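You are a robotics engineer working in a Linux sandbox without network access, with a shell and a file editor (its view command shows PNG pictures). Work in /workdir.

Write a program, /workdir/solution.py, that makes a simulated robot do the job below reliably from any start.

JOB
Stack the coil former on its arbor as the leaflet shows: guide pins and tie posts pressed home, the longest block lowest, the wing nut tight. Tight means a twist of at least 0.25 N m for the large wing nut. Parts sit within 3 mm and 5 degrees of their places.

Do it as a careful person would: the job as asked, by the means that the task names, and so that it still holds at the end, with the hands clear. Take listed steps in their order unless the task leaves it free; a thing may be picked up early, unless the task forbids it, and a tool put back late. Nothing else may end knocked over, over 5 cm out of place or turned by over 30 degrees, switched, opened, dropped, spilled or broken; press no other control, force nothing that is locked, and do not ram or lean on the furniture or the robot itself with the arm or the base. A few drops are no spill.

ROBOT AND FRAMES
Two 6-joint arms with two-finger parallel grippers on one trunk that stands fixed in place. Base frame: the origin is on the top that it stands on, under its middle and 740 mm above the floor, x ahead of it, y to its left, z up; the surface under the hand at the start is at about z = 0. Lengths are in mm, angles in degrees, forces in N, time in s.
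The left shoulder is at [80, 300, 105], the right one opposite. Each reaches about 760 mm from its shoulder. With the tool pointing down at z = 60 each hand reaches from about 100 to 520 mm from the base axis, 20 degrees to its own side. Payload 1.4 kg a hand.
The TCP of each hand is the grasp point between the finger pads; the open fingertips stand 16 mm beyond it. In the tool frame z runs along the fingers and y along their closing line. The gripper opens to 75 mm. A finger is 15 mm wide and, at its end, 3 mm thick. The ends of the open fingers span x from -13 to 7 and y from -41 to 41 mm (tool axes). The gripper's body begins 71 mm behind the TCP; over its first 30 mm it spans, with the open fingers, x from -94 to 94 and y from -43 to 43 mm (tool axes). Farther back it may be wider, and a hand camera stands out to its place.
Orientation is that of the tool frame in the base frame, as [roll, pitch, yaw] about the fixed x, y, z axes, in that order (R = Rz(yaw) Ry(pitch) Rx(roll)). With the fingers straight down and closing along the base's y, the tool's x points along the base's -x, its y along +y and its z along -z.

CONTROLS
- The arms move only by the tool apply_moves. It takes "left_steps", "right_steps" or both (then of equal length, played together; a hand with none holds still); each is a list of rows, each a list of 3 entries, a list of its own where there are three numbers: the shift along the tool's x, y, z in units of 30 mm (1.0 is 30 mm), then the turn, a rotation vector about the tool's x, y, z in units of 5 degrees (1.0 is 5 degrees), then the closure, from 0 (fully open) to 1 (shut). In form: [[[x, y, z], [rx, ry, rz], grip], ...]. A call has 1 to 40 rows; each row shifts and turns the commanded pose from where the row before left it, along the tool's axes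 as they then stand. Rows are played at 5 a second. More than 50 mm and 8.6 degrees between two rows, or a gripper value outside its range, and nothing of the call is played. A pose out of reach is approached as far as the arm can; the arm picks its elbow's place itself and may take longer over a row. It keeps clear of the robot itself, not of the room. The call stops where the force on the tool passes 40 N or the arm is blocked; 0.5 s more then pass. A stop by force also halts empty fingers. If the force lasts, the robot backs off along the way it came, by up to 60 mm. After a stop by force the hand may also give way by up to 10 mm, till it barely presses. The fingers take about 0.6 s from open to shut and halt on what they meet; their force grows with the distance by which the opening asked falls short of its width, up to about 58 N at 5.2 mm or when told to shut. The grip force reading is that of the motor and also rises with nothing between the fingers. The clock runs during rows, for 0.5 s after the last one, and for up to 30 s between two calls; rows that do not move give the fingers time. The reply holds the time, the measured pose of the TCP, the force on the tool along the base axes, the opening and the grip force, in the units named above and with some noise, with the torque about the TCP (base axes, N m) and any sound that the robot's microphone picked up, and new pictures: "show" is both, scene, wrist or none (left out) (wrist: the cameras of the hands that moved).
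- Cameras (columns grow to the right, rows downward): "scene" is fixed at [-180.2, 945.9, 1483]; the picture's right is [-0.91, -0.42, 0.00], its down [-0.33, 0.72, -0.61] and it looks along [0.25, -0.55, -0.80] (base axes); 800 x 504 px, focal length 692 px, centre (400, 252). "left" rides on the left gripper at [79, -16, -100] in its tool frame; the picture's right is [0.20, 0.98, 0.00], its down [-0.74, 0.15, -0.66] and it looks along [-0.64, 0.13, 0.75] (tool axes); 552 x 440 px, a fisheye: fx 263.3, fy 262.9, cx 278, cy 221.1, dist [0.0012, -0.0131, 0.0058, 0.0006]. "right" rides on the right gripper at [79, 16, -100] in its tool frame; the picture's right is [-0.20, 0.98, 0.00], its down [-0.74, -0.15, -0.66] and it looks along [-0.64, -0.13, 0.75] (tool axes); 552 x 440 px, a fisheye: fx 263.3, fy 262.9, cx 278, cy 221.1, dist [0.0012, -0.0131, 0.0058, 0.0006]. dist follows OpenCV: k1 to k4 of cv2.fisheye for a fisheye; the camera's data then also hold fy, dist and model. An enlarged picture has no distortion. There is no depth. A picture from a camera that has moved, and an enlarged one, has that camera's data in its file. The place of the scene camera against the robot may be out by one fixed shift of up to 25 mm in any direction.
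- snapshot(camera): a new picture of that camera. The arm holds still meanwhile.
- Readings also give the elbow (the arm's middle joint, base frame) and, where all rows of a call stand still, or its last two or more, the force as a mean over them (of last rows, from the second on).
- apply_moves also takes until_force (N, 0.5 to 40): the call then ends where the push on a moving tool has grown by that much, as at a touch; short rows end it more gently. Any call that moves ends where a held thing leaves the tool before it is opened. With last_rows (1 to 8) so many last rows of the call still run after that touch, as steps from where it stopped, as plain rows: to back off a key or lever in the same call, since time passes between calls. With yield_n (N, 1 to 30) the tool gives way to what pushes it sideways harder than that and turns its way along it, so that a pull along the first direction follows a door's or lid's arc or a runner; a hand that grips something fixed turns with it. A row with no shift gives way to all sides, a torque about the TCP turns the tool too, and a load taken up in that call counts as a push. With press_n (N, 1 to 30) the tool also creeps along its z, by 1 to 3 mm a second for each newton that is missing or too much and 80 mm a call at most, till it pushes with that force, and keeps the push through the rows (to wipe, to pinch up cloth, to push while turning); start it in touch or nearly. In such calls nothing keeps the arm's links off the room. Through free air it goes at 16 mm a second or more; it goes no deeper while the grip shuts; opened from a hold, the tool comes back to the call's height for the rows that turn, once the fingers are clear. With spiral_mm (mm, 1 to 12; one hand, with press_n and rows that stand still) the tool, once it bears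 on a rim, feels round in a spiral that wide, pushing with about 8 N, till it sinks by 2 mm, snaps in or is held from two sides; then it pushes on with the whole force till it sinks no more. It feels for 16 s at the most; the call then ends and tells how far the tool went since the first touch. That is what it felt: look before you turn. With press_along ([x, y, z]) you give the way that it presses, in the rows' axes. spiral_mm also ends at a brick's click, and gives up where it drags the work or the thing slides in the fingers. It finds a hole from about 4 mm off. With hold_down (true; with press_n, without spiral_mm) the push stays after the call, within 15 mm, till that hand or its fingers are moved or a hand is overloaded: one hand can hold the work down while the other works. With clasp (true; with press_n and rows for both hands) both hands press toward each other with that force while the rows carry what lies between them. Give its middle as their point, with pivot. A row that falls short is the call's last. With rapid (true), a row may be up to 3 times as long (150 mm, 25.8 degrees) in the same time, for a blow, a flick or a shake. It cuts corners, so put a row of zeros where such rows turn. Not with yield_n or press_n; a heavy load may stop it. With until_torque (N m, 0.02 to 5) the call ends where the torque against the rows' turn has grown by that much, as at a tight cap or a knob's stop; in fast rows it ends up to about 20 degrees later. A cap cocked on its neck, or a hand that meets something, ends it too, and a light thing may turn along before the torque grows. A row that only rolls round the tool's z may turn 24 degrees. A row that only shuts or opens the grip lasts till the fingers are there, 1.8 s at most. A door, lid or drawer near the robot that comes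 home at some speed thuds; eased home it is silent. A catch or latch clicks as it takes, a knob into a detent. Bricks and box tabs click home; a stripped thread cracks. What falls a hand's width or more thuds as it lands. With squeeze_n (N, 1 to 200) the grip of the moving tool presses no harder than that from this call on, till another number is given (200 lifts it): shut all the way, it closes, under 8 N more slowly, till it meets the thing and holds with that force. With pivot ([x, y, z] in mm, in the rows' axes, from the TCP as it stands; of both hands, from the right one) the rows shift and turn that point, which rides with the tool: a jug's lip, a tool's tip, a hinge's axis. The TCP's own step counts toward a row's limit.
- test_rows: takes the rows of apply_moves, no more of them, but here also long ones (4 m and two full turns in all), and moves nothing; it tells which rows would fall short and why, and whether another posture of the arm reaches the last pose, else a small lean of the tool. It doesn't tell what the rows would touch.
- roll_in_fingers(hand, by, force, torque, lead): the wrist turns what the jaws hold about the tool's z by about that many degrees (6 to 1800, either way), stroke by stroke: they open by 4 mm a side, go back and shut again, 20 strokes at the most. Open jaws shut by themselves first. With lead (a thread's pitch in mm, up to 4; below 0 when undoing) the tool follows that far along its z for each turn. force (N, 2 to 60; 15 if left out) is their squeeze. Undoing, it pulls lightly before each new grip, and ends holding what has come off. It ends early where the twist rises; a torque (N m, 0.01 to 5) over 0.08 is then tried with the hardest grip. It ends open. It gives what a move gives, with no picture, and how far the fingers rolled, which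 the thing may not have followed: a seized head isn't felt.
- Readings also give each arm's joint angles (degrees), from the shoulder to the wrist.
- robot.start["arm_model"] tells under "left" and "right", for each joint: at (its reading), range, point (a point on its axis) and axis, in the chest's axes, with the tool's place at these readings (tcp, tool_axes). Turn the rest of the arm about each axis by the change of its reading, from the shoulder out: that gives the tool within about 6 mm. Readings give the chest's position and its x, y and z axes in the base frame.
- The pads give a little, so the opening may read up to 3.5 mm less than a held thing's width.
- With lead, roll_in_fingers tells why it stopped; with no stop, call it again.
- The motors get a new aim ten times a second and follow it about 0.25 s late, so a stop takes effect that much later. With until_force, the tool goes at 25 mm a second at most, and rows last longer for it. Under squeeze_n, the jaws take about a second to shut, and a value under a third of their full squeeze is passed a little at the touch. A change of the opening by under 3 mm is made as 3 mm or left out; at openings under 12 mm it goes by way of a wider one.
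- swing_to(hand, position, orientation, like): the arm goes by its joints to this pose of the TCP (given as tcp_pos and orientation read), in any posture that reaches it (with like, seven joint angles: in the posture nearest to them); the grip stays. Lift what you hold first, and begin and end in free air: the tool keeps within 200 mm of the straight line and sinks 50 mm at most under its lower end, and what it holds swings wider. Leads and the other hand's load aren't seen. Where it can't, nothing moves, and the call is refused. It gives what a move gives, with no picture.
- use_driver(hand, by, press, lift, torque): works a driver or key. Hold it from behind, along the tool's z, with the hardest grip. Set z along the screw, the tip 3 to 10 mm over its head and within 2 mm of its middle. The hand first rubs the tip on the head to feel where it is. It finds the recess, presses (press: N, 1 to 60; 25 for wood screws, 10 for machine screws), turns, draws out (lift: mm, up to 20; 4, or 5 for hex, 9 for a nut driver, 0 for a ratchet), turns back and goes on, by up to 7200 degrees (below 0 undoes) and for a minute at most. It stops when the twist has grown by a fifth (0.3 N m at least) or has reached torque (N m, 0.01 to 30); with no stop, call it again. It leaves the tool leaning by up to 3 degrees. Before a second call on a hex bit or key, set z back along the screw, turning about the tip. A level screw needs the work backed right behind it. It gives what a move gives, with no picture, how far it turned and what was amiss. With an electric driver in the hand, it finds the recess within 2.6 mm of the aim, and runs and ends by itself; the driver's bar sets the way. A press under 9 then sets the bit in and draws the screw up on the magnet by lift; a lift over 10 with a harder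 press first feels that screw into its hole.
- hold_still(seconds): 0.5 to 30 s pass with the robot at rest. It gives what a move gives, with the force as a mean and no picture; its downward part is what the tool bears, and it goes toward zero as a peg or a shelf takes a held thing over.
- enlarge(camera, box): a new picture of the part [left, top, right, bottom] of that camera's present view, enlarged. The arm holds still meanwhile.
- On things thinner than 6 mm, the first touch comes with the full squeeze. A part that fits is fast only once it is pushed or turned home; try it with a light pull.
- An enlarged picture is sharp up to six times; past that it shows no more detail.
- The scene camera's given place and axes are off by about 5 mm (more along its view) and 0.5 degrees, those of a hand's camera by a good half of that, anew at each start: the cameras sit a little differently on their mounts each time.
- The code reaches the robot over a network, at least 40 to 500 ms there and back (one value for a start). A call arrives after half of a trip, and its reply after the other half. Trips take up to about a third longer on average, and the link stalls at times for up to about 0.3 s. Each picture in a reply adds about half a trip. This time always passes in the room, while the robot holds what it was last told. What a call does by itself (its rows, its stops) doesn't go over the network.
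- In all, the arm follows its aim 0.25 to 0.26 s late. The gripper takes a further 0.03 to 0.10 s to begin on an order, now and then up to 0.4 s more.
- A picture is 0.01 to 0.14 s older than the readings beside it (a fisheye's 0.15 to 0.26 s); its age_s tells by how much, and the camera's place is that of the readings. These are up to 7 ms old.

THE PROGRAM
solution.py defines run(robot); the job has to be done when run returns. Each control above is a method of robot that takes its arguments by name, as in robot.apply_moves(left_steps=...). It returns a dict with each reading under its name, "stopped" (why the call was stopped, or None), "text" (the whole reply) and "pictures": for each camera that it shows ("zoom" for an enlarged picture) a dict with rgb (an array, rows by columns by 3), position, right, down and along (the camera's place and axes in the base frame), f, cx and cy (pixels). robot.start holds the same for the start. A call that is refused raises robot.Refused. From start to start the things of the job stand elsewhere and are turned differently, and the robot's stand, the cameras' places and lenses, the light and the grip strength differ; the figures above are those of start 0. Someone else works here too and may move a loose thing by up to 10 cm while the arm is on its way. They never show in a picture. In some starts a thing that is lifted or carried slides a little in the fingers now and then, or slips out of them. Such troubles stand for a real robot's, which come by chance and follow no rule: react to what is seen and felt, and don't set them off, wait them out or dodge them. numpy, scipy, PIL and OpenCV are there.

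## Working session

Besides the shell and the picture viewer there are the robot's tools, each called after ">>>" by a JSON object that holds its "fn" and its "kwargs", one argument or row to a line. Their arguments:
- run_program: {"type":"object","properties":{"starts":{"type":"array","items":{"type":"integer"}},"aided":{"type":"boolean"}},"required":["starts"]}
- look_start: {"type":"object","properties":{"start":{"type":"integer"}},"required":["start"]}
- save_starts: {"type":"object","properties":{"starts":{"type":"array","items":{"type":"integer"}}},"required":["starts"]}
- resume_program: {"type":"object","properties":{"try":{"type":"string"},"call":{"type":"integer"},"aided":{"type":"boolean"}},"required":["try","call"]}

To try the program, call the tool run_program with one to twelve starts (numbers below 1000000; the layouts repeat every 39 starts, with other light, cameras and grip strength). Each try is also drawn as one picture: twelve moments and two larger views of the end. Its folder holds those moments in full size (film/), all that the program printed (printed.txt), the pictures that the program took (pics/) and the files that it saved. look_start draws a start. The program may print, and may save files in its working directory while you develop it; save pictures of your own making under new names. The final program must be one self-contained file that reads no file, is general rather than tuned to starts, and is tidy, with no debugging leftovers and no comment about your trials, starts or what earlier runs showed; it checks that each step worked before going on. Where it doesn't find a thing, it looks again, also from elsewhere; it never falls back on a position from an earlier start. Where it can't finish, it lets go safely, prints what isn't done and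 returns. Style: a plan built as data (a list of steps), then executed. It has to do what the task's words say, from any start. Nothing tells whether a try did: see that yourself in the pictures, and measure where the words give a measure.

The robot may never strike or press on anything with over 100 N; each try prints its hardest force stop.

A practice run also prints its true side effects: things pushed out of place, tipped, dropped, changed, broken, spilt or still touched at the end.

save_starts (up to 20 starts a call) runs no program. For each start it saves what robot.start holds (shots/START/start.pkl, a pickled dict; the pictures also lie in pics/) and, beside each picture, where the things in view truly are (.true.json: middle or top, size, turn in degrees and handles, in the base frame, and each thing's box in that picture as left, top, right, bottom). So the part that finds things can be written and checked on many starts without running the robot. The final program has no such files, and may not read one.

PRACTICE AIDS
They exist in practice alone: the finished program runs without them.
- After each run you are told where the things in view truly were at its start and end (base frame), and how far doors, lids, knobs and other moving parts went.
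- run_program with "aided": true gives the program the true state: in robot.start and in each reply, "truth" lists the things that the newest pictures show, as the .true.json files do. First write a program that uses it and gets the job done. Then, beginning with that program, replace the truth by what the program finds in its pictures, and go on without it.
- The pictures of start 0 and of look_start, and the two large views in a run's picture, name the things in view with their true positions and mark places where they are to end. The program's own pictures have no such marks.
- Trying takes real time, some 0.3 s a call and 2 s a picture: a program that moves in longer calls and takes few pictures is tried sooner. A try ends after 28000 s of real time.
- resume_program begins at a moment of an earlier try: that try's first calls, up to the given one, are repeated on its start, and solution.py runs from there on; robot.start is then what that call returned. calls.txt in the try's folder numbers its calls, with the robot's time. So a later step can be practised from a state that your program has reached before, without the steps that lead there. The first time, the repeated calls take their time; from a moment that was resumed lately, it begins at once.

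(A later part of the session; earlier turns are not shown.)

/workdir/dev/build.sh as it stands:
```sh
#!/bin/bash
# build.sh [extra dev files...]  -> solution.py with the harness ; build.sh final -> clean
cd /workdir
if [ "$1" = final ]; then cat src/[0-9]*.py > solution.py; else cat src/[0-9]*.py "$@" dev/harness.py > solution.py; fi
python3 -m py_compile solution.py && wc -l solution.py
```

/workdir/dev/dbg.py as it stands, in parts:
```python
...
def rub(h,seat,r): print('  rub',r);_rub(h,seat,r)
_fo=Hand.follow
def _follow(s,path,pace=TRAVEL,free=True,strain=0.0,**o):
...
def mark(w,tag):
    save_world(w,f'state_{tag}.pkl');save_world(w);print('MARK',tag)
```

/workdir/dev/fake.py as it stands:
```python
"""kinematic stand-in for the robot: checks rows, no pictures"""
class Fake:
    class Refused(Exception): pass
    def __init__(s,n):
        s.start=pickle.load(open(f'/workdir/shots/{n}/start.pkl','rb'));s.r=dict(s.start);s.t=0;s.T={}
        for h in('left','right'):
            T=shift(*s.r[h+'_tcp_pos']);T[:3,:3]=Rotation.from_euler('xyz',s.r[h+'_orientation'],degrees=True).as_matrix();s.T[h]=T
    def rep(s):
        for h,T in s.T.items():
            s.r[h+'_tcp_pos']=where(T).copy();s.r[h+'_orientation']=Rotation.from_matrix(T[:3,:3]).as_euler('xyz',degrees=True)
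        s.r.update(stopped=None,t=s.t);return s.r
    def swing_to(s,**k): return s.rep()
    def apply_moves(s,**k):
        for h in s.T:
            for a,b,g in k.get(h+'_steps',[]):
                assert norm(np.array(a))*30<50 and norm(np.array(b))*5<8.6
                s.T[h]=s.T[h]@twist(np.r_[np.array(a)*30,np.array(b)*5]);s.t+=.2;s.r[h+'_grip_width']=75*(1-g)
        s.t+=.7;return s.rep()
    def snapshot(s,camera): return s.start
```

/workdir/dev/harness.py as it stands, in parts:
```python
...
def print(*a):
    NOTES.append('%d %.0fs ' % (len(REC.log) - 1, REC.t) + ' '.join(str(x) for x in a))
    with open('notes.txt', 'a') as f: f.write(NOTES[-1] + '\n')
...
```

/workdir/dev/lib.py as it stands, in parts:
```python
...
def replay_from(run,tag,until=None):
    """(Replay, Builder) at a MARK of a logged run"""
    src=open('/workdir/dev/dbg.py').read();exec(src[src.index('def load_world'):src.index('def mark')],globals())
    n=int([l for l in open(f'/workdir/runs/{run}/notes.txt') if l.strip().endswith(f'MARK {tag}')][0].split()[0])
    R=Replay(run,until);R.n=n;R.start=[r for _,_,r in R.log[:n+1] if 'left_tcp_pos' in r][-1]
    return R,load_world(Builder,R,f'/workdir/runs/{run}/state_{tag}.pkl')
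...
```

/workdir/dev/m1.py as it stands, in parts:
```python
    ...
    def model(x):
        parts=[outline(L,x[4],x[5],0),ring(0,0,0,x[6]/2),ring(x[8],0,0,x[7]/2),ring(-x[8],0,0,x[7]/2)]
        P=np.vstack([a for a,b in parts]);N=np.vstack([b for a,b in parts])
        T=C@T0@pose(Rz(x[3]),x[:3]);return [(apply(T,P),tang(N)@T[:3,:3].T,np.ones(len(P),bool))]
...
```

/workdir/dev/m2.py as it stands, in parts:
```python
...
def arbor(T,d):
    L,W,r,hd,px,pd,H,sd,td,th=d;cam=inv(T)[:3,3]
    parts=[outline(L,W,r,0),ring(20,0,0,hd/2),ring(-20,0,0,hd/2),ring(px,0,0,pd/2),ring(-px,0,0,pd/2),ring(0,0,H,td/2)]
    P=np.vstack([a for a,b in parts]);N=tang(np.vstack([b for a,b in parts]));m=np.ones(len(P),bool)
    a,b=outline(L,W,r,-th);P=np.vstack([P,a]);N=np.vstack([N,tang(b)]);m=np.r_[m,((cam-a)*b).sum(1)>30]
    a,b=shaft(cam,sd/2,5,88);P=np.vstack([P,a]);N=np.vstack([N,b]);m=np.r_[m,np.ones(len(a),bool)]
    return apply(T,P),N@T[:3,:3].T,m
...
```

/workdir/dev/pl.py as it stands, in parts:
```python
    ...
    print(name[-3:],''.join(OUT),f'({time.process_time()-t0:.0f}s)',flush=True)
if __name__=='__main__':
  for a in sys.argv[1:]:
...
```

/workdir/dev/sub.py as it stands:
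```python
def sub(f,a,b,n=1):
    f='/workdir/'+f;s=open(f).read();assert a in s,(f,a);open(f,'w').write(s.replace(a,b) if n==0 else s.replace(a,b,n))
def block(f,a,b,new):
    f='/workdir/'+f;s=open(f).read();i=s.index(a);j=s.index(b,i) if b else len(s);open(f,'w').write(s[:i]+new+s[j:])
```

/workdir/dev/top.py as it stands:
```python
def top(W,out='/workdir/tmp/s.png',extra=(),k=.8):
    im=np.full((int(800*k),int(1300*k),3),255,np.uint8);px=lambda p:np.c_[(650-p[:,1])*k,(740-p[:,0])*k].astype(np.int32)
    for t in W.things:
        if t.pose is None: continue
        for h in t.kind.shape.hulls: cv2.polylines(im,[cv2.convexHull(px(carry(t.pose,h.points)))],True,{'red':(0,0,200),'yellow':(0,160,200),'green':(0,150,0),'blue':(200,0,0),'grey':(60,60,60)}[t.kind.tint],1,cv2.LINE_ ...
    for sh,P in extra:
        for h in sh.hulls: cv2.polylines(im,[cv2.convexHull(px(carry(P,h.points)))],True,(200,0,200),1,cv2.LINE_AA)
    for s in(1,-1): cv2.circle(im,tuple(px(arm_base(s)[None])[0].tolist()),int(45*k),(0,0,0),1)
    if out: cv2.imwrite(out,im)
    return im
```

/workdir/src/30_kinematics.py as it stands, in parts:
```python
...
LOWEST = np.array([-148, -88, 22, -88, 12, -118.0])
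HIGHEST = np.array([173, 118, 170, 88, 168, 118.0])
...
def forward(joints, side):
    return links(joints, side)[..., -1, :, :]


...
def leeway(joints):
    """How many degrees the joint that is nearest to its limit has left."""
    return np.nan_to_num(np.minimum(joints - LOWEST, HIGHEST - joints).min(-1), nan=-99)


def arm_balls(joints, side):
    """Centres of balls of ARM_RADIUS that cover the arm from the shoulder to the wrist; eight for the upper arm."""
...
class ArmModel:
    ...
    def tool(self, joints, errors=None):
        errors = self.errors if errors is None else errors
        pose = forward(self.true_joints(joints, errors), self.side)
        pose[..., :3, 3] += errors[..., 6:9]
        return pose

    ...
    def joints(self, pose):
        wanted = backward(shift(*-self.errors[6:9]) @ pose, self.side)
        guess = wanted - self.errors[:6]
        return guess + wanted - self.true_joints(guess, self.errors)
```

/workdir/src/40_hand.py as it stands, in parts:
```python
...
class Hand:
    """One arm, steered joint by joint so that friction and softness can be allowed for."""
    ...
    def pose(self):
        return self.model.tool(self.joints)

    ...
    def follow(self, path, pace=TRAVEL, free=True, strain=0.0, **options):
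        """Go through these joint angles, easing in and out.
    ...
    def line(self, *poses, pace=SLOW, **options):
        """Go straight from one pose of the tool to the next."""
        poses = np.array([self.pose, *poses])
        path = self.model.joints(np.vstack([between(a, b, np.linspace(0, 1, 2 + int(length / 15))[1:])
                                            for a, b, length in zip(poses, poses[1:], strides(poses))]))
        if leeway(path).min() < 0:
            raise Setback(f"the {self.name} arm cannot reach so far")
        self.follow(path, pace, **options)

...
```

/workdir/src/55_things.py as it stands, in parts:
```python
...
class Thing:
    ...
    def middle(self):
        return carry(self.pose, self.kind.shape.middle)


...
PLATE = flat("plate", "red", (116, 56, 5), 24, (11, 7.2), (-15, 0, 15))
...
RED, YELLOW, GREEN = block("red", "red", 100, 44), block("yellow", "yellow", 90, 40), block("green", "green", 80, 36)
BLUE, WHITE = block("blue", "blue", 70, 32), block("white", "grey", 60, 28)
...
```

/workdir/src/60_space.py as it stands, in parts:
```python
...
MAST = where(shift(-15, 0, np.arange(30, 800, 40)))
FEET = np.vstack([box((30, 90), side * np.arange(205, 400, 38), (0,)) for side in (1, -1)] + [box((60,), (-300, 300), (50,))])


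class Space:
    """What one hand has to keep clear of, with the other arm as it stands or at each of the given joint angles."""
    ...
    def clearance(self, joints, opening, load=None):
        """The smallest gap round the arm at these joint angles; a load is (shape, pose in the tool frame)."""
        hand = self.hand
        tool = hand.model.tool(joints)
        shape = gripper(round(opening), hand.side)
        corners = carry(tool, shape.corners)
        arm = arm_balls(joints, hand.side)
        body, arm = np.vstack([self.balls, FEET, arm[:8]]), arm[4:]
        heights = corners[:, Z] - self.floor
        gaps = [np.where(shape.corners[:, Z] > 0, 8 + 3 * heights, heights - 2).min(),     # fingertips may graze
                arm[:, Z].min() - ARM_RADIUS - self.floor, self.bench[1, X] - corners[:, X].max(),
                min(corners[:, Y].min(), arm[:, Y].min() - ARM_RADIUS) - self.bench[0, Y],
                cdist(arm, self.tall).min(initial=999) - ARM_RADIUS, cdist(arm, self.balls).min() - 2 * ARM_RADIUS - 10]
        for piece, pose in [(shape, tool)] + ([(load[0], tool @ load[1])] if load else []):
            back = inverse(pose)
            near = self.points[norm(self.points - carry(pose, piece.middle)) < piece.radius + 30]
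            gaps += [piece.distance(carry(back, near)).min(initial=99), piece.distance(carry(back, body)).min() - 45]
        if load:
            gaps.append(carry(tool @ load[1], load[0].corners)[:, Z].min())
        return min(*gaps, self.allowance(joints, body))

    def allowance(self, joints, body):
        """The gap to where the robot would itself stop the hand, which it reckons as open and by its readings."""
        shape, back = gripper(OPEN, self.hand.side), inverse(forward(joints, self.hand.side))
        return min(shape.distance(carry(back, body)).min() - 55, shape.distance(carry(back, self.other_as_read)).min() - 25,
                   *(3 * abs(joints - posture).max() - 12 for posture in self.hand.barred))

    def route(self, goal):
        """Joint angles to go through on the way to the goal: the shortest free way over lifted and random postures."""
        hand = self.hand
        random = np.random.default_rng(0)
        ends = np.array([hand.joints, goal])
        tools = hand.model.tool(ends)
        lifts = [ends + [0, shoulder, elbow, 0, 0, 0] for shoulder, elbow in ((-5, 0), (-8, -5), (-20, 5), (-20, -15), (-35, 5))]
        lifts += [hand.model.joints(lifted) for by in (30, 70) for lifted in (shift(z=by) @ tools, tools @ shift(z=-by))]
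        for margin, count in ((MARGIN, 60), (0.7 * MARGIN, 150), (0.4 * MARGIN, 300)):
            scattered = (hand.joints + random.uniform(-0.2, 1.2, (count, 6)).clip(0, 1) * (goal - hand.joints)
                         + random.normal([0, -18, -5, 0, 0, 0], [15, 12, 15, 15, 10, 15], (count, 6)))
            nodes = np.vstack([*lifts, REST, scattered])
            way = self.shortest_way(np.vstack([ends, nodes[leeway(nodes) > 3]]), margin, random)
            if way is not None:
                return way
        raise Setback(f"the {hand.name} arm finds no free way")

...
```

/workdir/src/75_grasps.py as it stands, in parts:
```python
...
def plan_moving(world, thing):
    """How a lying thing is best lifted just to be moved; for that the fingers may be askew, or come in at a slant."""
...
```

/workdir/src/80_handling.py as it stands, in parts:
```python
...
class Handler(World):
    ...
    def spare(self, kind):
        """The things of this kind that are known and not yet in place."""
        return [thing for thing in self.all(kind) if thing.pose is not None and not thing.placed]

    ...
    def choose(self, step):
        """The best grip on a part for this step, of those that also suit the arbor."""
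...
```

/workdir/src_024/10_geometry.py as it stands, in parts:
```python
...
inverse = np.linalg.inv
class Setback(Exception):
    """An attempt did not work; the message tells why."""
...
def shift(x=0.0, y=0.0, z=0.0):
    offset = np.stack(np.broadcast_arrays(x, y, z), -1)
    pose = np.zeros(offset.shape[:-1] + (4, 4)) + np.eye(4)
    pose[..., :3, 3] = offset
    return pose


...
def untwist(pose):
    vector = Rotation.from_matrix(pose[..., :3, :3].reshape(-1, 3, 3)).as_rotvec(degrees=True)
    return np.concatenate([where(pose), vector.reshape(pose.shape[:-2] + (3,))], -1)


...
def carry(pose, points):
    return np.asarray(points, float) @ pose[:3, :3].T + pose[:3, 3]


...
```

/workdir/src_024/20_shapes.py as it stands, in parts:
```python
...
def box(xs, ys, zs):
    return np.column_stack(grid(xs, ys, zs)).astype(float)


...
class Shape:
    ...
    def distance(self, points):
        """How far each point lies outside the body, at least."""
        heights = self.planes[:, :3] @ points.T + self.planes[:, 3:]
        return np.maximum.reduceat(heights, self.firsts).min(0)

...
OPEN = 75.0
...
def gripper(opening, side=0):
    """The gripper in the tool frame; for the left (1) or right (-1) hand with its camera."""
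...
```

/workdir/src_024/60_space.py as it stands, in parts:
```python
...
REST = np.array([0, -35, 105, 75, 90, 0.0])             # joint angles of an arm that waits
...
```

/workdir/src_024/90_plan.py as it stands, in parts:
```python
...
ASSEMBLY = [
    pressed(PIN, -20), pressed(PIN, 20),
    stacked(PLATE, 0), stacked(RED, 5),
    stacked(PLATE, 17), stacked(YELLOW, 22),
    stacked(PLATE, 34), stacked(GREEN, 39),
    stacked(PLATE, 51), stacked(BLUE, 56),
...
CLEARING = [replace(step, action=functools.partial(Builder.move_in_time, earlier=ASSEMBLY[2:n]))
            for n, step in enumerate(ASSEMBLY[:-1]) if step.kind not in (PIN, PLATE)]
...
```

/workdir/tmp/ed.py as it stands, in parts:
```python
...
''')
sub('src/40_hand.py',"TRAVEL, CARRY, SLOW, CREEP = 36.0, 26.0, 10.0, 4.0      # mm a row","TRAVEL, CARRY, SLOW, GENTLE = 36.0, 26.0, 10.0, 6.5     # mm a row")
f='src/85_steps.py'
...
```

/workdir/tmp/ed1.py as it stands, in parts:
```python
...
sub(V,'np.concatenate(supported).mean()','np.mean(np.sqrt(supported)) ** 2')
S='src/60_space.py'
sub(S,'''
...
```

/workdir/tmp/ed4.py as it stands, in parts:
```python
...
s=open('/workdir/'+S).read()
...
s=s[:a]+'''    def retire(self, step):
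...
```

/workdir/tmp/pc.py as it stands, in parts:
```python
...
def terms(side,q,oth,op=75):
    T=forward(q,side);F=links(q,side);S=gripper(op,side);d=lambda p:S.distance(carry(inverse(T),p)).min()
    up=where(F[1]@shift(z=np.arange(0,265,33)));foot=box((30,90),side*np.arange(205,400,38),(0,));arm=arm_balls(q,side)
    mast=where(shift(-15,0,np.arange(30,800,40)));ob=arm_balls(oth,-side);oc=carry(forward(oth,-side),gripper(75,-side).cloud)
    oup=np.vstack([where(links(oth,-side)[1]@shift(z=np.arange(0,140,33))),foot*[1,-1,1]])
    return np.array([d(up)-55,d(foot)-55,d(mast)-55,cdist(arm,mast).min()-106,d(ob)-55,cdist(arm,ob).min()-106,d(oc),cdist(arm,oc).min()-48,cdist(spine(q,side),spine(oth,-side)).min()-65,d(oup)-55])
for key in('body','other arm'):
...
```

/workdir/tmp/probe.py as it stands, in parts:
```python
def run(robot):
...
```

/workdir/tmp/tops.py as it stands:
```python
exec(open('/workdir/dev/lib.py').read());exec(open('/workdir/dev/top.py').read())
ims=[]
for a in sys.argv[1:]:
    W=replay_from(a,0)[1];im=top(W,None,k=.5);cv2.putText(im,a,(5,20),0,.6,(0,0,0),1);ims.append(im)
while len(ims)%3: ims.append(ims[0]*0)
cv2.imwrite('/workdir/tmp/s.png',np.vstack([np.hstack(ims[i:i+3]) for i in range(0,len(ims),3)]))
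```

```bash
cd /workdir; export OMP_NUM_THREADS=1; sed -i 's/cdist(spine(q,side),spine(oth,-side)).min()-65/999/' tmp/pc.py; python3 tmp/pc.py
cat > tmp/why.py <<'E'
exec(open('/workdir/dev/pl.py').read().split("if __name__")[0])
def terms(S,q,op):
    h=S.hand;side=h.side;out={}
    arm=arm_balls(q,side)
    for nm,T,sh,r in(('read',forward(q,side),gripper(75,side),55),('true',h.model.tool(q),gripper(round(op),side),45)):
        d=lambda p:round(float(sh.distance(carry(inverse(T),p)).min()-r))
        out[nm]=dict(mast=d(MAST),feet=d(FEET[:-2]),base=d(FEET[-2:]),up=d(arm[:8]),oth=d(S.balls[:-len(MAST)]))
    return out
for run,kind in(('024_start191',YELLOW),('024_start193',BLUE),('024_start185',PLATE),('024_start186',PLATE),('024_start188',PLATE),('024_start190',PLATE),('024_start192',PLATE)):
    W=replay_from(run,0)[1]
    for h in W.hands: h.joints=REST.astype(float)
    al=Space.allowance;Space.allowance=lambda *a:99
    st=[s for s in ASSEMBLY if s.kind is kind][-1]
    for i in range(len(W.spare(kind))):
        g=W.choose(st)
        if g.hand is None: g=plan_moving(W,W.spare(kind)[0]);print('moving')
        if g.hand is None: print(run,'none');break
        S=Space(W,g.hand,others=REST);q=g.hand.model.joints(g.thing.pose@g.grip)
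        print(run[-3:],g.thing.middle.round(),g.hand.name,round(g.rating),q.round(),terms(S,q,g.opening));g.thing.pose=None
    Space.allowance=al
E
python3 tmp/why.py
```

```text
body own 309
   0 180 [-37. -31. -15.  -4.   1.]
   1 106 [-54. -32. -18.  -6.   3.]
   2 22 [-62. -59. -49. -17. -13.]
   3 1 [-75. -75. -75. -75. -75.]
body other 102
   2 37 [-72. -62. -46. -15.   9.]
   3 63 [-97. -91. -75. -56.  -5.]
   9 2 [-17. -15. -10.  -6.  -4.]
other arm other 39
   3 13 [-97. -89. -62. -31.   2.]
   4 19 [-29. -25. -16.   6.  12.]
   6 3 [-6. -0. 24. 39. 43.]
   9 4 [-22. -21.  -7.  12.  15.]
[ -8.  10. 208. 134. 495. 431. 511. 478. 999. 453.] -7.570018235473981
[-19.  10. 185. 150. 453. 449. 492. 493. 999. 441.] -18.82939310761037
[ 18.   4.  43.  55. 281. 354. 323. 387. 999. 251.] -2.4580768735711658
[ 19. -14.  36.  62. 281. 360. 330. 385. 999. 250.] -13.590941876049698
[150. 230.  94.  72.  78. 111.  18.  53. 999.  69.] 18.453329778431794
moving
191 [ 120. -167.    8.] left -23 [81. 37. 77. 47. 80.  3.] {'read': {'mast': 11, 'feet': -16, 'base': 38, 'up': 122, 'oth': 0}, 'true': {'mast': 24, 'feet': 6, 'base': 46, 'up': 122, 'oth': 25}}
moving
024_start193 none
185 [372. 235.  15.] left 20 [  9.  -5. 137.  16.  88.   4.] {'read': {'mast': 174, 'feet': 85, 'base': 90, 'up': 52, 'oth': 338}, 'true': {'mast': 156, 'feet': 83, 'base': 98, 'up': 65, 'oth': 344}}
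185 [353. 149.  16.] left 20 [ 28.  -3. 134.  16.  98.  19.] {'read': {'mast': 118, 'feet': 76, 'base': 81, 'up': 55, 'oth': 271}, 'true': {'mast': 146, 'feet': 85, 'base': 99, 'up': 68, 'oth': 274}}
185 [393. 319.  15.] left 20 [ -9.  -0. 132.  18.  78. -11.] {'read': {'mast': 183, 'feet': 97, 'base': 101, 'up': 55, 'oth': 414}, 'true': {'mast': 202, 'feet': 92, 'base': 99, 'up': 65, 'oth': 426}}
185 [258. 351.  16.] left 9 [-24. -27. 151.  29.  70. -25.] {'read': {'mast': 189, 'feet': 0, 'base': -3, 'up': -14, 'oth': 457}, 'true': {'mast': 214, 'feet': 4, 'base': 22, 'up': 10, 'oth': 455}}
moving
185 [217. 182.  17.] left 15 [ 28.   5. 122.  54.  90.  22.] {'read': {'mast': 118, 'feet': 65, 'base': 46, 'up': 37, 'oth': 263}, 'true': {'mast': 149, 'feet': 70, 'base': 66, 'up': 38, 'oth': 281}}
moving
185 [238. 269.  18.] left 15 [  9.   3. 125.  54.  90.   3.] {'read': {'mast': 183, 'feet': 66, 'base': 53, 'up': 33, 'oth': 315}, 'true': {'mast': 153, 'feet': 71, 'base': 65, 'up': 40, 'oth': 332}}
186 [216. 174.  17.] left 22 [ 51. -25. 147.  38. 117.  53.] {'read': {'mast': 53, 'feet': 1, 'base': 44, 'up': 12, 'oth': 219}, 'true': {'mast': 83, 'feet': 8, 'base': 58, 'up': 24, 'oth': 242}}
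186 [347. 271.  14.] left 21 [  9.  -9. 138.  20.  98.  12.] {'read': {'mast': 142, 'feet': 73, 'base': 77, 'up': 31, 'oth': 277}, 'true': {'mast': 180, 'feet': 82, 'base': 86, 'up': 42, 'oth': 305}}
186 [344. 360.  14.] left 21 [-13.  -9. 138.  20.  88.  -6.] {'read': {'mast': 211, 'feet': 74, 'base': 81, 'up': 35, 'oth': 340}, 'true': {'mast': 204, 'feet': 80, 'base': 86, 'up': 41, 'oth': 374}}
186 [355. 181.  16.] left 20 [ 27.  -1. 130.  22. 107.  29.] {'read': {'mast': 130, 'feet': 80, 'base': 94, 'up': 81, 'oth': 214}, 'true': {'mast': 127, 'feet': 87, 'base': 90, 'up': 76, 'oth': 238}}
moving
186 [204. 354.  15.] left 15 [-13.  -5. 132.  51.  93.  -8.] {'read': {'mast': 204, 'feet': 47, 'base': 30, 'up': 8, 'oth': 325}, 'true': {'mast': 208, 'feet': 68, 'base': 31, 'up': 11, 'oth': 386}}
moving
186 [208. 266.  16.] left 15 [  9.  -5. 132.  51.  93.  14.] {'read': {'mast': 144, 'feet': 48, 'base': 29, 'up': 7, 'oth': 273}, 'true': {'mast': 181, 'feet': 70, 'base': 32, 'up': 12, 'oth': 304}}
188 [345. 314.  16.] left 21 [ -2. -10. 138.  22.  91.  -2.] {'read': {'mast': 187, 'feet': 78, 'base': 79, 'up': 34, 'oth': 334}, 'true': {'mast': 203, 'feet': 79, 'base': 86, 'up': 42, 'oth': 334}}
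188 [352. 228.  14.] left 20 [ 18.  -6. 135.  21. 100.  15.] {'read': {'mast': 135, 'feet': 80, 'base': 81, 'up': 36, 'oth': 269}, 'true': {'mast': 133, 'feet': 83, 'base': 85, 'up': 41, 'oth': 270}}
188 [339. 401.  15.] left 20 [-22.  -7. 135.  23.  81. -19.] {'read': {'mast': 193, 'feet': 74, 'base': 76, 'up': 32, 'oth': 388}, 'true': {'mast': 217, 'feet': 79, 'base': 88, 'up': 44, 'oth': 389}}
188 [211. 219.  16.] left 19 [ 41. -38. 153.  42. 111.  36.] {'read': {'mast': 86, 'feet': -3, 'base': 6, 'up': -6, 'oth': 267}, 'true': {'mast': 105, 'feet': 8, 'base': 20, 'up': 7, 'oth': 279}}
188 [200. 399.  15.] left 9 [-42. -35. 152.  38.  71. -39.] {'read': {'mast': 191, 'feet': -6, 'base': 17, 'up': 2, 'oth': 410}, 'true': {'mast': 194, 'feet': 4, 'base': 16, 'up': 4, 'oth': 420}}
moving
188 [206. 307.  15.] left 15 [ -2.  -6. 133.  52.  91.  -2.] {'read': {'mast': 179, 'feet': 54, 'base': 25, 'up': 4, 'oth': 332}, 'true': {'mast': 206, 'feet': 68, 'base': 31, 'up': 11, 'oth': 337}}
190 [307. 304.  15.] left 21 [-11. -25. 152.  19.  67. -26.] {'read': {'mast': 205, 'feet': 14, 'base': 10, 'up': 14, 'oth': 449}, 'true': {'mast': 218, 'feet': 23, 'base': 31, 'up': 22, 'oth': 445}}
190 [343. 383.  15.] left 20 [-28.  -7. 138.  22.  59. -42.] {'read': {'mast': 274, 'feet': 34, 'base': 96, 'up': 64, 'oth': 531}, 'true': {'mast': 285, 'feet': 48, 'base': 95, 'up': 72, 'oth': 530}}
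190 [400. 170.  17.] left 18 [ 21.   3. 128.  13.  87.   0.] {'read': {'mast': 152, 'feet': 103, 'base': 123, 'up': 85, 'oth': 318}, 'true': {'mast': 150, 'feet': 107, 'base': 133, 'up': 92, 'oth': 320}}
190 [435. 245.  14.] left 18 [  4.   5. 129.   8.  76. -12.] {'read': {'mast': 183, 'feet': 95, 'base': 109, 'up': 104, 'oth': 412}, 'true': {'mast': 207, 'feet': 105, 'base': 114, 'up': 111, 'oth': 413}}
190 [471. 325.  15.] left 17 [ -9.  13. 118.  14.  69. -24.] {'read': {'mast': 250, 'feet': 122, 'base': 117, 'up': 104, 'oth': 490}, 'true': {'mast': 272, 'feet': 121, 'base': 117, 'up': 111, 'oth': 494}}
moving
190 [270. 224.  15.] left 15 [ 22.  10. 116.  53.  90.   0.] {'read': {'mast': 147, 'feet': 55, 'base': 100, 'up': 55, 'oth': 281}, 'true': {'mast': 144, 'feet': 68, 'base': 108, 'up': 63, 'oth': 291}}
192 [270. 191.  16.] left 22 [ 47. -10. 139.  41. 129.  75.] {'read': {'mast': 73, 'feet': 37, 'base': 73, 'up': 43, 'oth': 204}, 'true': {'mast': 84, 'feet': 39, 'base': 78, 'up': 49, 'oth': 218}}
192 [384. 265.  16.] left 20 [ 17.  -1. 133.  19. 118.  40.] {'read': {'mast': 181, 'feet': 76, 'base': 114, 'up': 89, 'oth': 234}, 'true': {'mast': 193, 'feet': 84, 'base': 120, 'up': 92, 'oth': 243}}
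192 [315. 116.  15.] left 19 [ 50.  10. 119.  44. 129.  79.] {'read': {'mast': 74, 'feet': 71, 'base': 156, 'up': 100, 'oth': 142}, 'true': {'mast': 86, 'feet': 75, 'base': 161, 'up': 107, 'oth': 162}}
192 [435. 197.  16.] left 18 [ 26.  15. 114.  26. 123.  50.] {'read': {'mast': 180, 'feet': 120, 'base': 115, 'up': 121, 'oth': 244}, 'true': {'mast': 192, 'feet': 125, 'base': 124, 'up': 124, 'oth': 257}}
192 [340. 344.  14.] left 14 [  0. -16. 144.  19. 107.  27.] {'read': {'mast': 174, 'feet': 45, 'base': 50, 'up': 52, 'oth': 296}, 'true': {'mast': 188, 'feet': 51, 'base': 57, 'up': 57, 'oth': 299}}
moving
192 [221. 264.  17.] left 15 [ 11. -19. 142.  55.  90.  42.] {'read': {'mast': 143, 'feet': 11, 'base': 23, 'up': 7, 'oth': 267}, 'true': {'mast': 157, 'feet': 15, 'base': 27, 'up': 13, 'oth': 282}}
```

```bash
cd /workdir; export OMP_NUM_THREADS=1; grep -n -i -A6 "blue" runs/024_start193/notes.txt | head -50; grep -i -A8 "yellow" runs/024_start191/notes.txt | head -30; python3 tmp/tops.py 024_start193 024_start191
```

```text
109:414 806s choose blue block right 19 lean 30 [ 9.  0. 19.] at [  73. -167.    5.]
110-418 817s   again 0.99 [-1.7  0.6  1.9 -0.1 -0.1  0.3]
111-420 819s Setback: the right arm was stopped: out of reach.
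112:420 819s choose blue block right 20 lean 30 [ 9.  0. 19.] at [  71. -166.    7.]
113-422 821s   again 0.99 [ 0.6  0.2  0.1 -0.2 -0.1 -0.1]
114-424 824s Setback: the right arm was stopped: out of reach.
115:424 824s choose blue block right 21 lean 30 [ 9.  0. 19.] at [  72. -166.    7.]
116-427 827s   again 0.99 [ 0.1 -0.7 -0.1 -0.1  0.1  0.1]
117-429 830s Setback: the right arm was stopped: out of reach.
118:429 830s choose blue block right 25 lean 30 [ 9.  0. 19.] at [  72. -167.    7.]
119-431 832s   again 0.99 [ 0.   0.4 -0.  -0.  -0.  -0.1]
120-433 834s Setback: the right arm was stopped: out of reach.
121:433 834s choose blue block right 23 lean 30 [-4.  0. 19.] at [  72. -166.    7.]
122-436 838s   again 0.97 [ 0.2 -0.9 -0.  -0.3  0.   0.1]
123-438 841s Setback: the right arm was stopped: out of reach.
124:438 841s choose blue block right 27 lean 25 [-4.  0. 19.] at [  72. -167.    7.]
125-441 845s   again 0.96 [-0.5  0.2 -0.1  0.2  0.   0. ]
126-443 847s Setback: the right arm was stopped: out of reach.
127:443 847s choose blue block right 34 lean 30 [ 9.  0. 19.] at [  72. -167.    7.]
128-446 851s   again 0.99 [ 0.4 -0.4  0.  -0.  -0.  -0.3]
129-448 854s Setback: the right arm was stopped: out of reach.
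130:448 854s choose blue block right 34 lean 30 [ 9.  0. 19.] at [  72. -167.    7.]
131-451 857s   again 0.99 [-0.1  0.2  0.1 -0.   0.   0.3]
132-453 860s Setback: the right arm was stopped: out of reach.
133:453 860s choose blue block right 34 lean 35 [ 8.  0. 19.] at [  72. -167.    7.]
134-456 864s Setback: the right arm was stopped: out of reach.
135:456 864s Stopped: the blue block was given up. Not done: stack blue block, stack plate, stack white block, stack plate, press_in tie post, press_in tie post, set_on wing nut, screw_down wing nut.
262 575s choose yellow block right 16 lean 35 [-24.   0.  19.] at [ 120. -167.    8.]
266 589s   again 0.99 [ 2.2 -2.4 -1.6 -0.1  0.1  0.2]
271 599s   load 0.99 [-1.6  0.2 -0.4  0.1 -0.   0.1] w 39.0
271 599s placing 13 low 28
276 610s   load 0.93 [-0.  -0.5  0.3 -0.1  0.1 -0.1] w 39.0 at [ -0.1  -2.1 146.4  -0.3   0.1   0. ] F -2.18
280 615s   load 0.67 [ 0.9 -0.2  0.9  1.6  0.1  2. ] w 39.0 at [ -0.7  -2.5 122.5  -0.2   0.3  -2.9] F 0.6
283 619s   load 0.91 [-0.9 -0.3 -1.  -1.3 -0.1 -1.5] w 39.0 at [  0.1  -0.3 113.1   0.   -0.2   1.9] F 0.65
287 625s   load 0.66 [-0.5  0.1  0.1 -1.4  0.3 -1.4] w 39.0 at [  0.2   0.6 100.2   0.1   0.6   1.8] F 0.53
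290 628s   load 0.94 [ 0.7 -0.3  0.6  1.3 -0.2  0.9] w 39.0 at [-0.6 -0.1 90.4 -0.6 -0.2 -1.5] F 0.53
```

View /workdir/tmp/s.png

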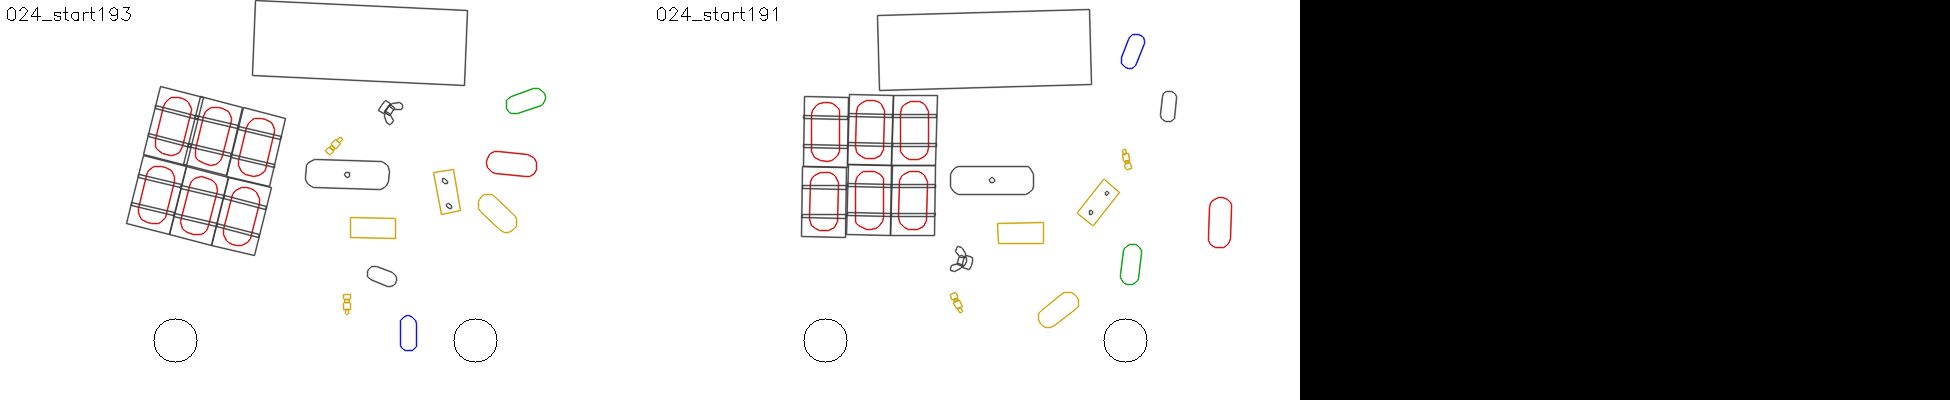

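```bash
cd /workdir; python3 -c "
import cv2
a=cv2.imread('shots/37/pics/000_scene.png');print(a.shape)
cv2.imwrite('tmp/s.png',cv2.resize(a[60:400,150:650],None,fx=3,fy=3,interpolation=cv2.INTER_CUBIC))"
```

```text
(504, 800, 3)
```

View /workdir/tmp/s.png

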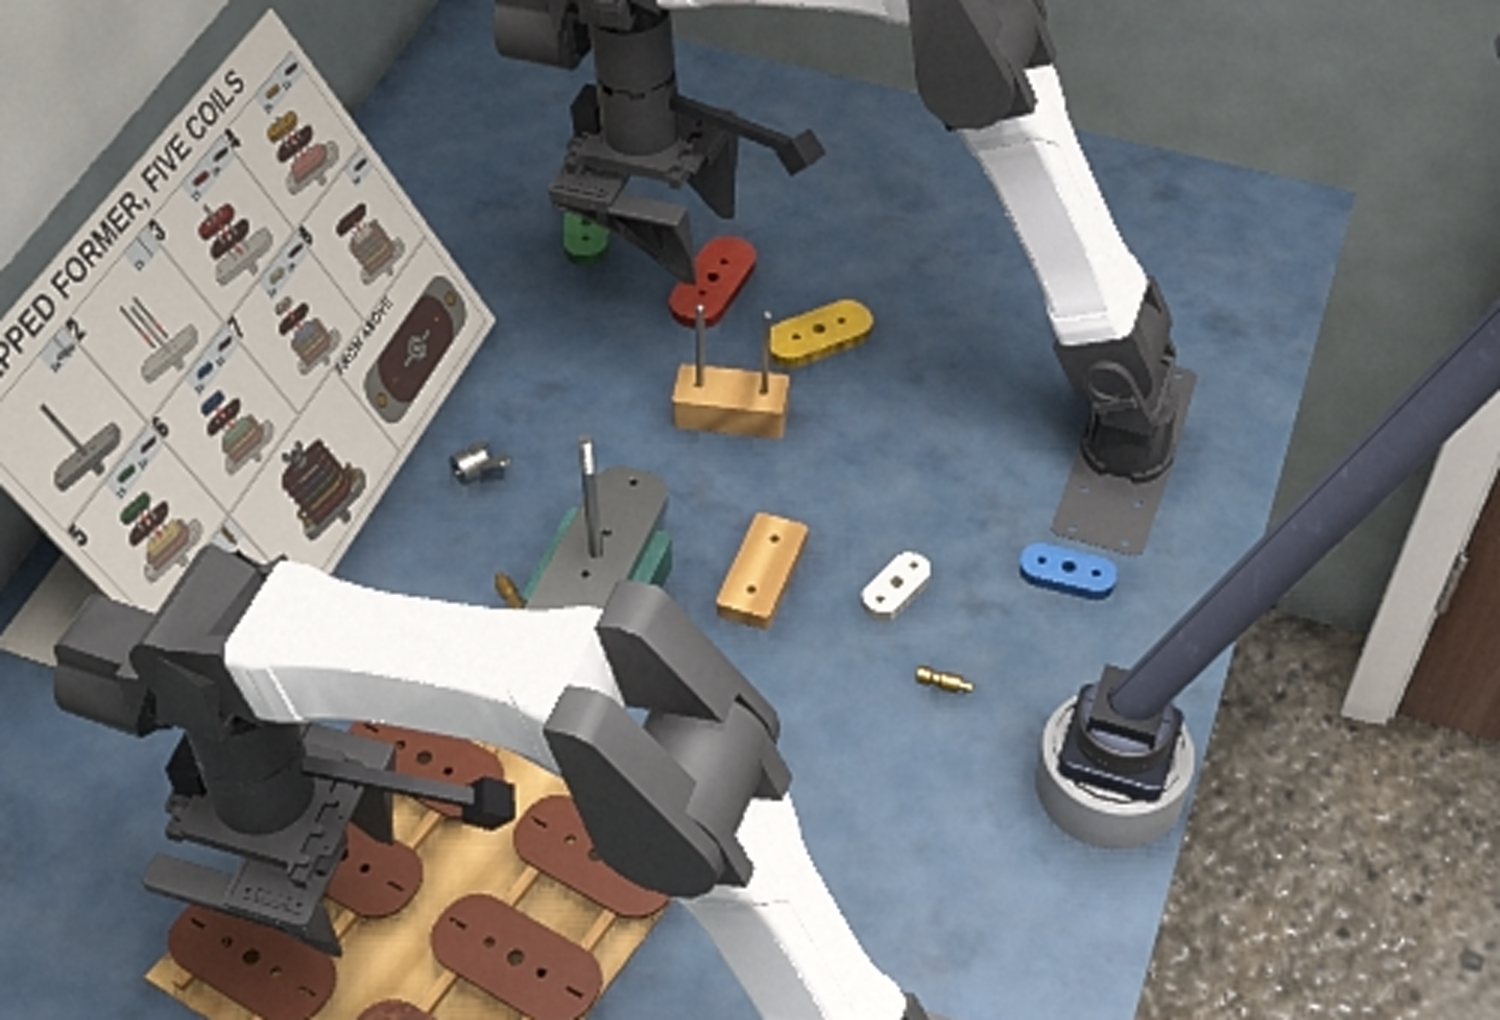

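```bash
cd /workdir; export OMP_NUM_THREADS=1; cat > tmp/e.py <<'E'
exec(open('dev/sub.py').read())
f='src/60_space.py'
sub(f,'''FEET = np.vstack([box((30, 90), side * np.arange(205, 400, 38), (0,)) for side in (1, -1)] + [box((60,), (-300, 300), (50,))])
''','''STANDS = box((60,), (-300, 300), (20, 60))
FEET = box((30, 90), np.outer((1, -1), np.arange(205, 400, 38)).ravel(), (0,))
''')
sub(f,"np.vstack([self.balls, FEET, arm[:8]])","np.vstack([self.balls, STANDS, arm[:8]])")
block(f,'    def allowance(','    def route(','''    def allowance(self, joints, body):
        """The gap to where the robot may itself stop the hand, which it reckons as open and by its readings.

        It often allows less, so the gap falls off slowly below 8 mm.
        """
        shape, back = gripper(OPEN, self.hand.side), inverse(forward(joints, self.hand.side))
        gap = min(shape.distance(carry(back, np.vstack([body, FEET]))).min() - 55,
                  shape.distance(carry(back, self.other_as_read)).min() - 32)
        return min([8 + max(gap, gap / 3)] + [3 * abs(joints - posture).max() - 12 for posture in self.hand.barred])

''')
E
python3 tmp/e.py; (python3 dev/pl.py $(cd runs; ls -d 024_start18[5-8] 024_start19*) > tmp/pl_a.txt &  python3 dev/pl.py $(cd runs; ls -d 023*) > tmp/pl_b.txt; wait); cat tmp/pl_a.txt tmp/pl_b.txt
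```

```text
185 r15 r9 l14 r14^21 l18 r22 l20 r16 l-9 r21 *l15>l9 r0 *l15>l9 *l15>r13 *l14>l14 *r10>l18 turn r0 (34s)
186 r13 r7 l15^27 r13 l20 r13 l21 *r15>r20 l21 r11 *l15>r11 r4 *l15>r10 *l14>r16 *l13>l12 r12 turn r0 (40s)
187 r16 r10 l15 r18 l20 r21 l20 r6 l17 r18 l17 r5 l17 r-5 l5 *l-7>l13 turn r0 (20s)
188 r15 l10 l15 r16 l20 r20 l20 r16 l17 *r15>l20 l9 l2 *l15>l11 *r15>r17 l-6 r-2 turn r10 (43s)
190 r15 r8 l15 r12 l20 *r4>l20 l18 r16 l18 *r15>r19 l17 r-5 *l15>l8 r3 *l12>l12 l14 turn r0 (40s)
191 r16 r10 l15 r17 l20 *r5>l18 l20 *r14>r22 l18 r13 l17 r-1 l16 r10 l15 l12 turn r0 (31s)
192 r15 r9 l16 r13 l20 r14 l19 r17 l18 r22 l14 *l1>r-2 *l15>l7 r10 *r14>l14 r10 turn r350 (46s)
193 r15 r9 *l-17>tie l16 r16 l21 r20 l20 r15 l17 [no blue block lies where it can be gripped] l17 l-4 l17 r10 l9 r10 turn r0 (65s)
194 r9 l10 *r-3>tie l9 l-6 l13 *r15>l13 l16 l1 l13 l9 l12 *r15>l-9 l11 r14 l-2 r14 turn l300 (53s)
195 r11 r5 *r6>blu l15 r13 l20 r12 l19 r19 l16 l18 l15 l-6 l17 r9 *l0>l16 r13 turn r0 (48s)
168 r15 r9 *l12>tie *l5>win l16 r15 l18 r16 l18 *r15>l19 l15 r14 l13 r4 l1 r-7 l11 l18 turn l280 (51s)
169 r15 r9 l15 r18 l19 r-14 l22 r18 l20 r10 *l15>l6 r5 *l15>l7 r9 *r14>l3 r-7 turn r10 (32s)
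170 r15 l9 l15 r11 l21 r17 l20 r17 l18 *r0>r19 l17 l3 l17 r-3 l12 l14 turn l280 (25s)
171 r14 r8 l13 *r15>r20 l19 r16 l20 *r9>l20 l15 *l-13>l20 l14 r-1 *l12>l10 r6 l8 l2 turn r10 (49s)
172 r13 r7 l15 r6 l20 r20 l20 r18 l17 l5 l17 r3 l16 *r12>r16 [no tie post lies where it can be gripped] l15 turn r0 (19s)
173 r12 r6 l15 l11 l20 r15 l20 r18 l17 r5 l17 r5 l16 *l15>r16 l12 l15 turn l280 (23s)
174 r14 r8 *l7>gre l17 r12 l21 l19 l20 l19 l19 *r14>l19 l18 r1 *l15>r8 r-4 *r7>l14 r6 turn r0 (43s)
179 r15 r9 *r-5>win l16 r7^21 l19 r20 l19 r17 l18 r19 l12 l-1 l12 *l15>r14 *r14>l6 l15 turn r10 (38s)
180 r11 l9 l6 *r14>l13 l11 *r15>l5 l10 l12 l9 l8 l8 *r15>l-10 l7 *l-3>r12 *r-14>l13 l6 turn l300 (158s)
181 r16 r10 l15 r13 l20 r19 l20 r8 l19 r2 *l15>l7 r-4 *l15>l7 r1 l5 l14 turn r0 (20s)
183 r11 l6 l16 *r-5>l17 l18 r-4 l19 l14 l19 r9 l-4 r5 l-7 r15 l15 r14 turn r0 (21s)
184 r14 r7 l14 r14 l19 l18 l20 r20 l14 r3 *l15>l10 r0 *l15>l9 r9 *r15>l13 l-1 turn r0 (25s)
```

```bash
cd /workdir; export OMP_NUM_THREADS=1; cat > tmp/e.py <<'E'
exec(open('dev/sub.py').read())
sub('src/40_hand.py','''        if leeway(path).min() < 0:
            raise Setback(f"the {self.name} arm cannot reach so far")
        self.follow(path, pace, **options)''','''        if leeway(path).min() < -3:
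            raise Setback(f"the {self.name} arm cannot reach so far")
        self.follow(path.clip(LOWEST, HIGHEST), pace, **options)''')
sub('dev/dbg.py',"_fo=Hand.follow",'''_dip=dip
def dip(h,seat,rim,depth,sway):
    _dip(h,seat,rim,depth,sway);print('  dip',rim,depth,untwist(inverse(seat)@h.load).round(1),'F',h.force[2])
_fo=Hand.follow''')
E
python3 tmp/e.py
cat > tmp/cut.py <<'E'

WALL_LIMIT=3000
PLAN=ASSEMBLY[:2]+CLEARING+ASSEMBLY[2:5]+ASSEMBLY[13:]
_co2=carry_out
def carry_out(b,st):
    if st is ASSEMBLY[13]:
        b.things+=[Thing(s.kind,b.arbor.pose@shift(s.x,0,s.home),True) for s in ASSEMBLY[5:13]]
    if st is ASSEMBLY[16]:
        mark(b,'16');b.setbacks=0
        try: st.action(b,st)
        except Setback as e: print('ended',e)
        return
    _co2(b,st)
E
dev/build.sh dev/dbg.py tmp/cut.py; rm -f tmp/STOP
```

```text
2198 solution.py
```

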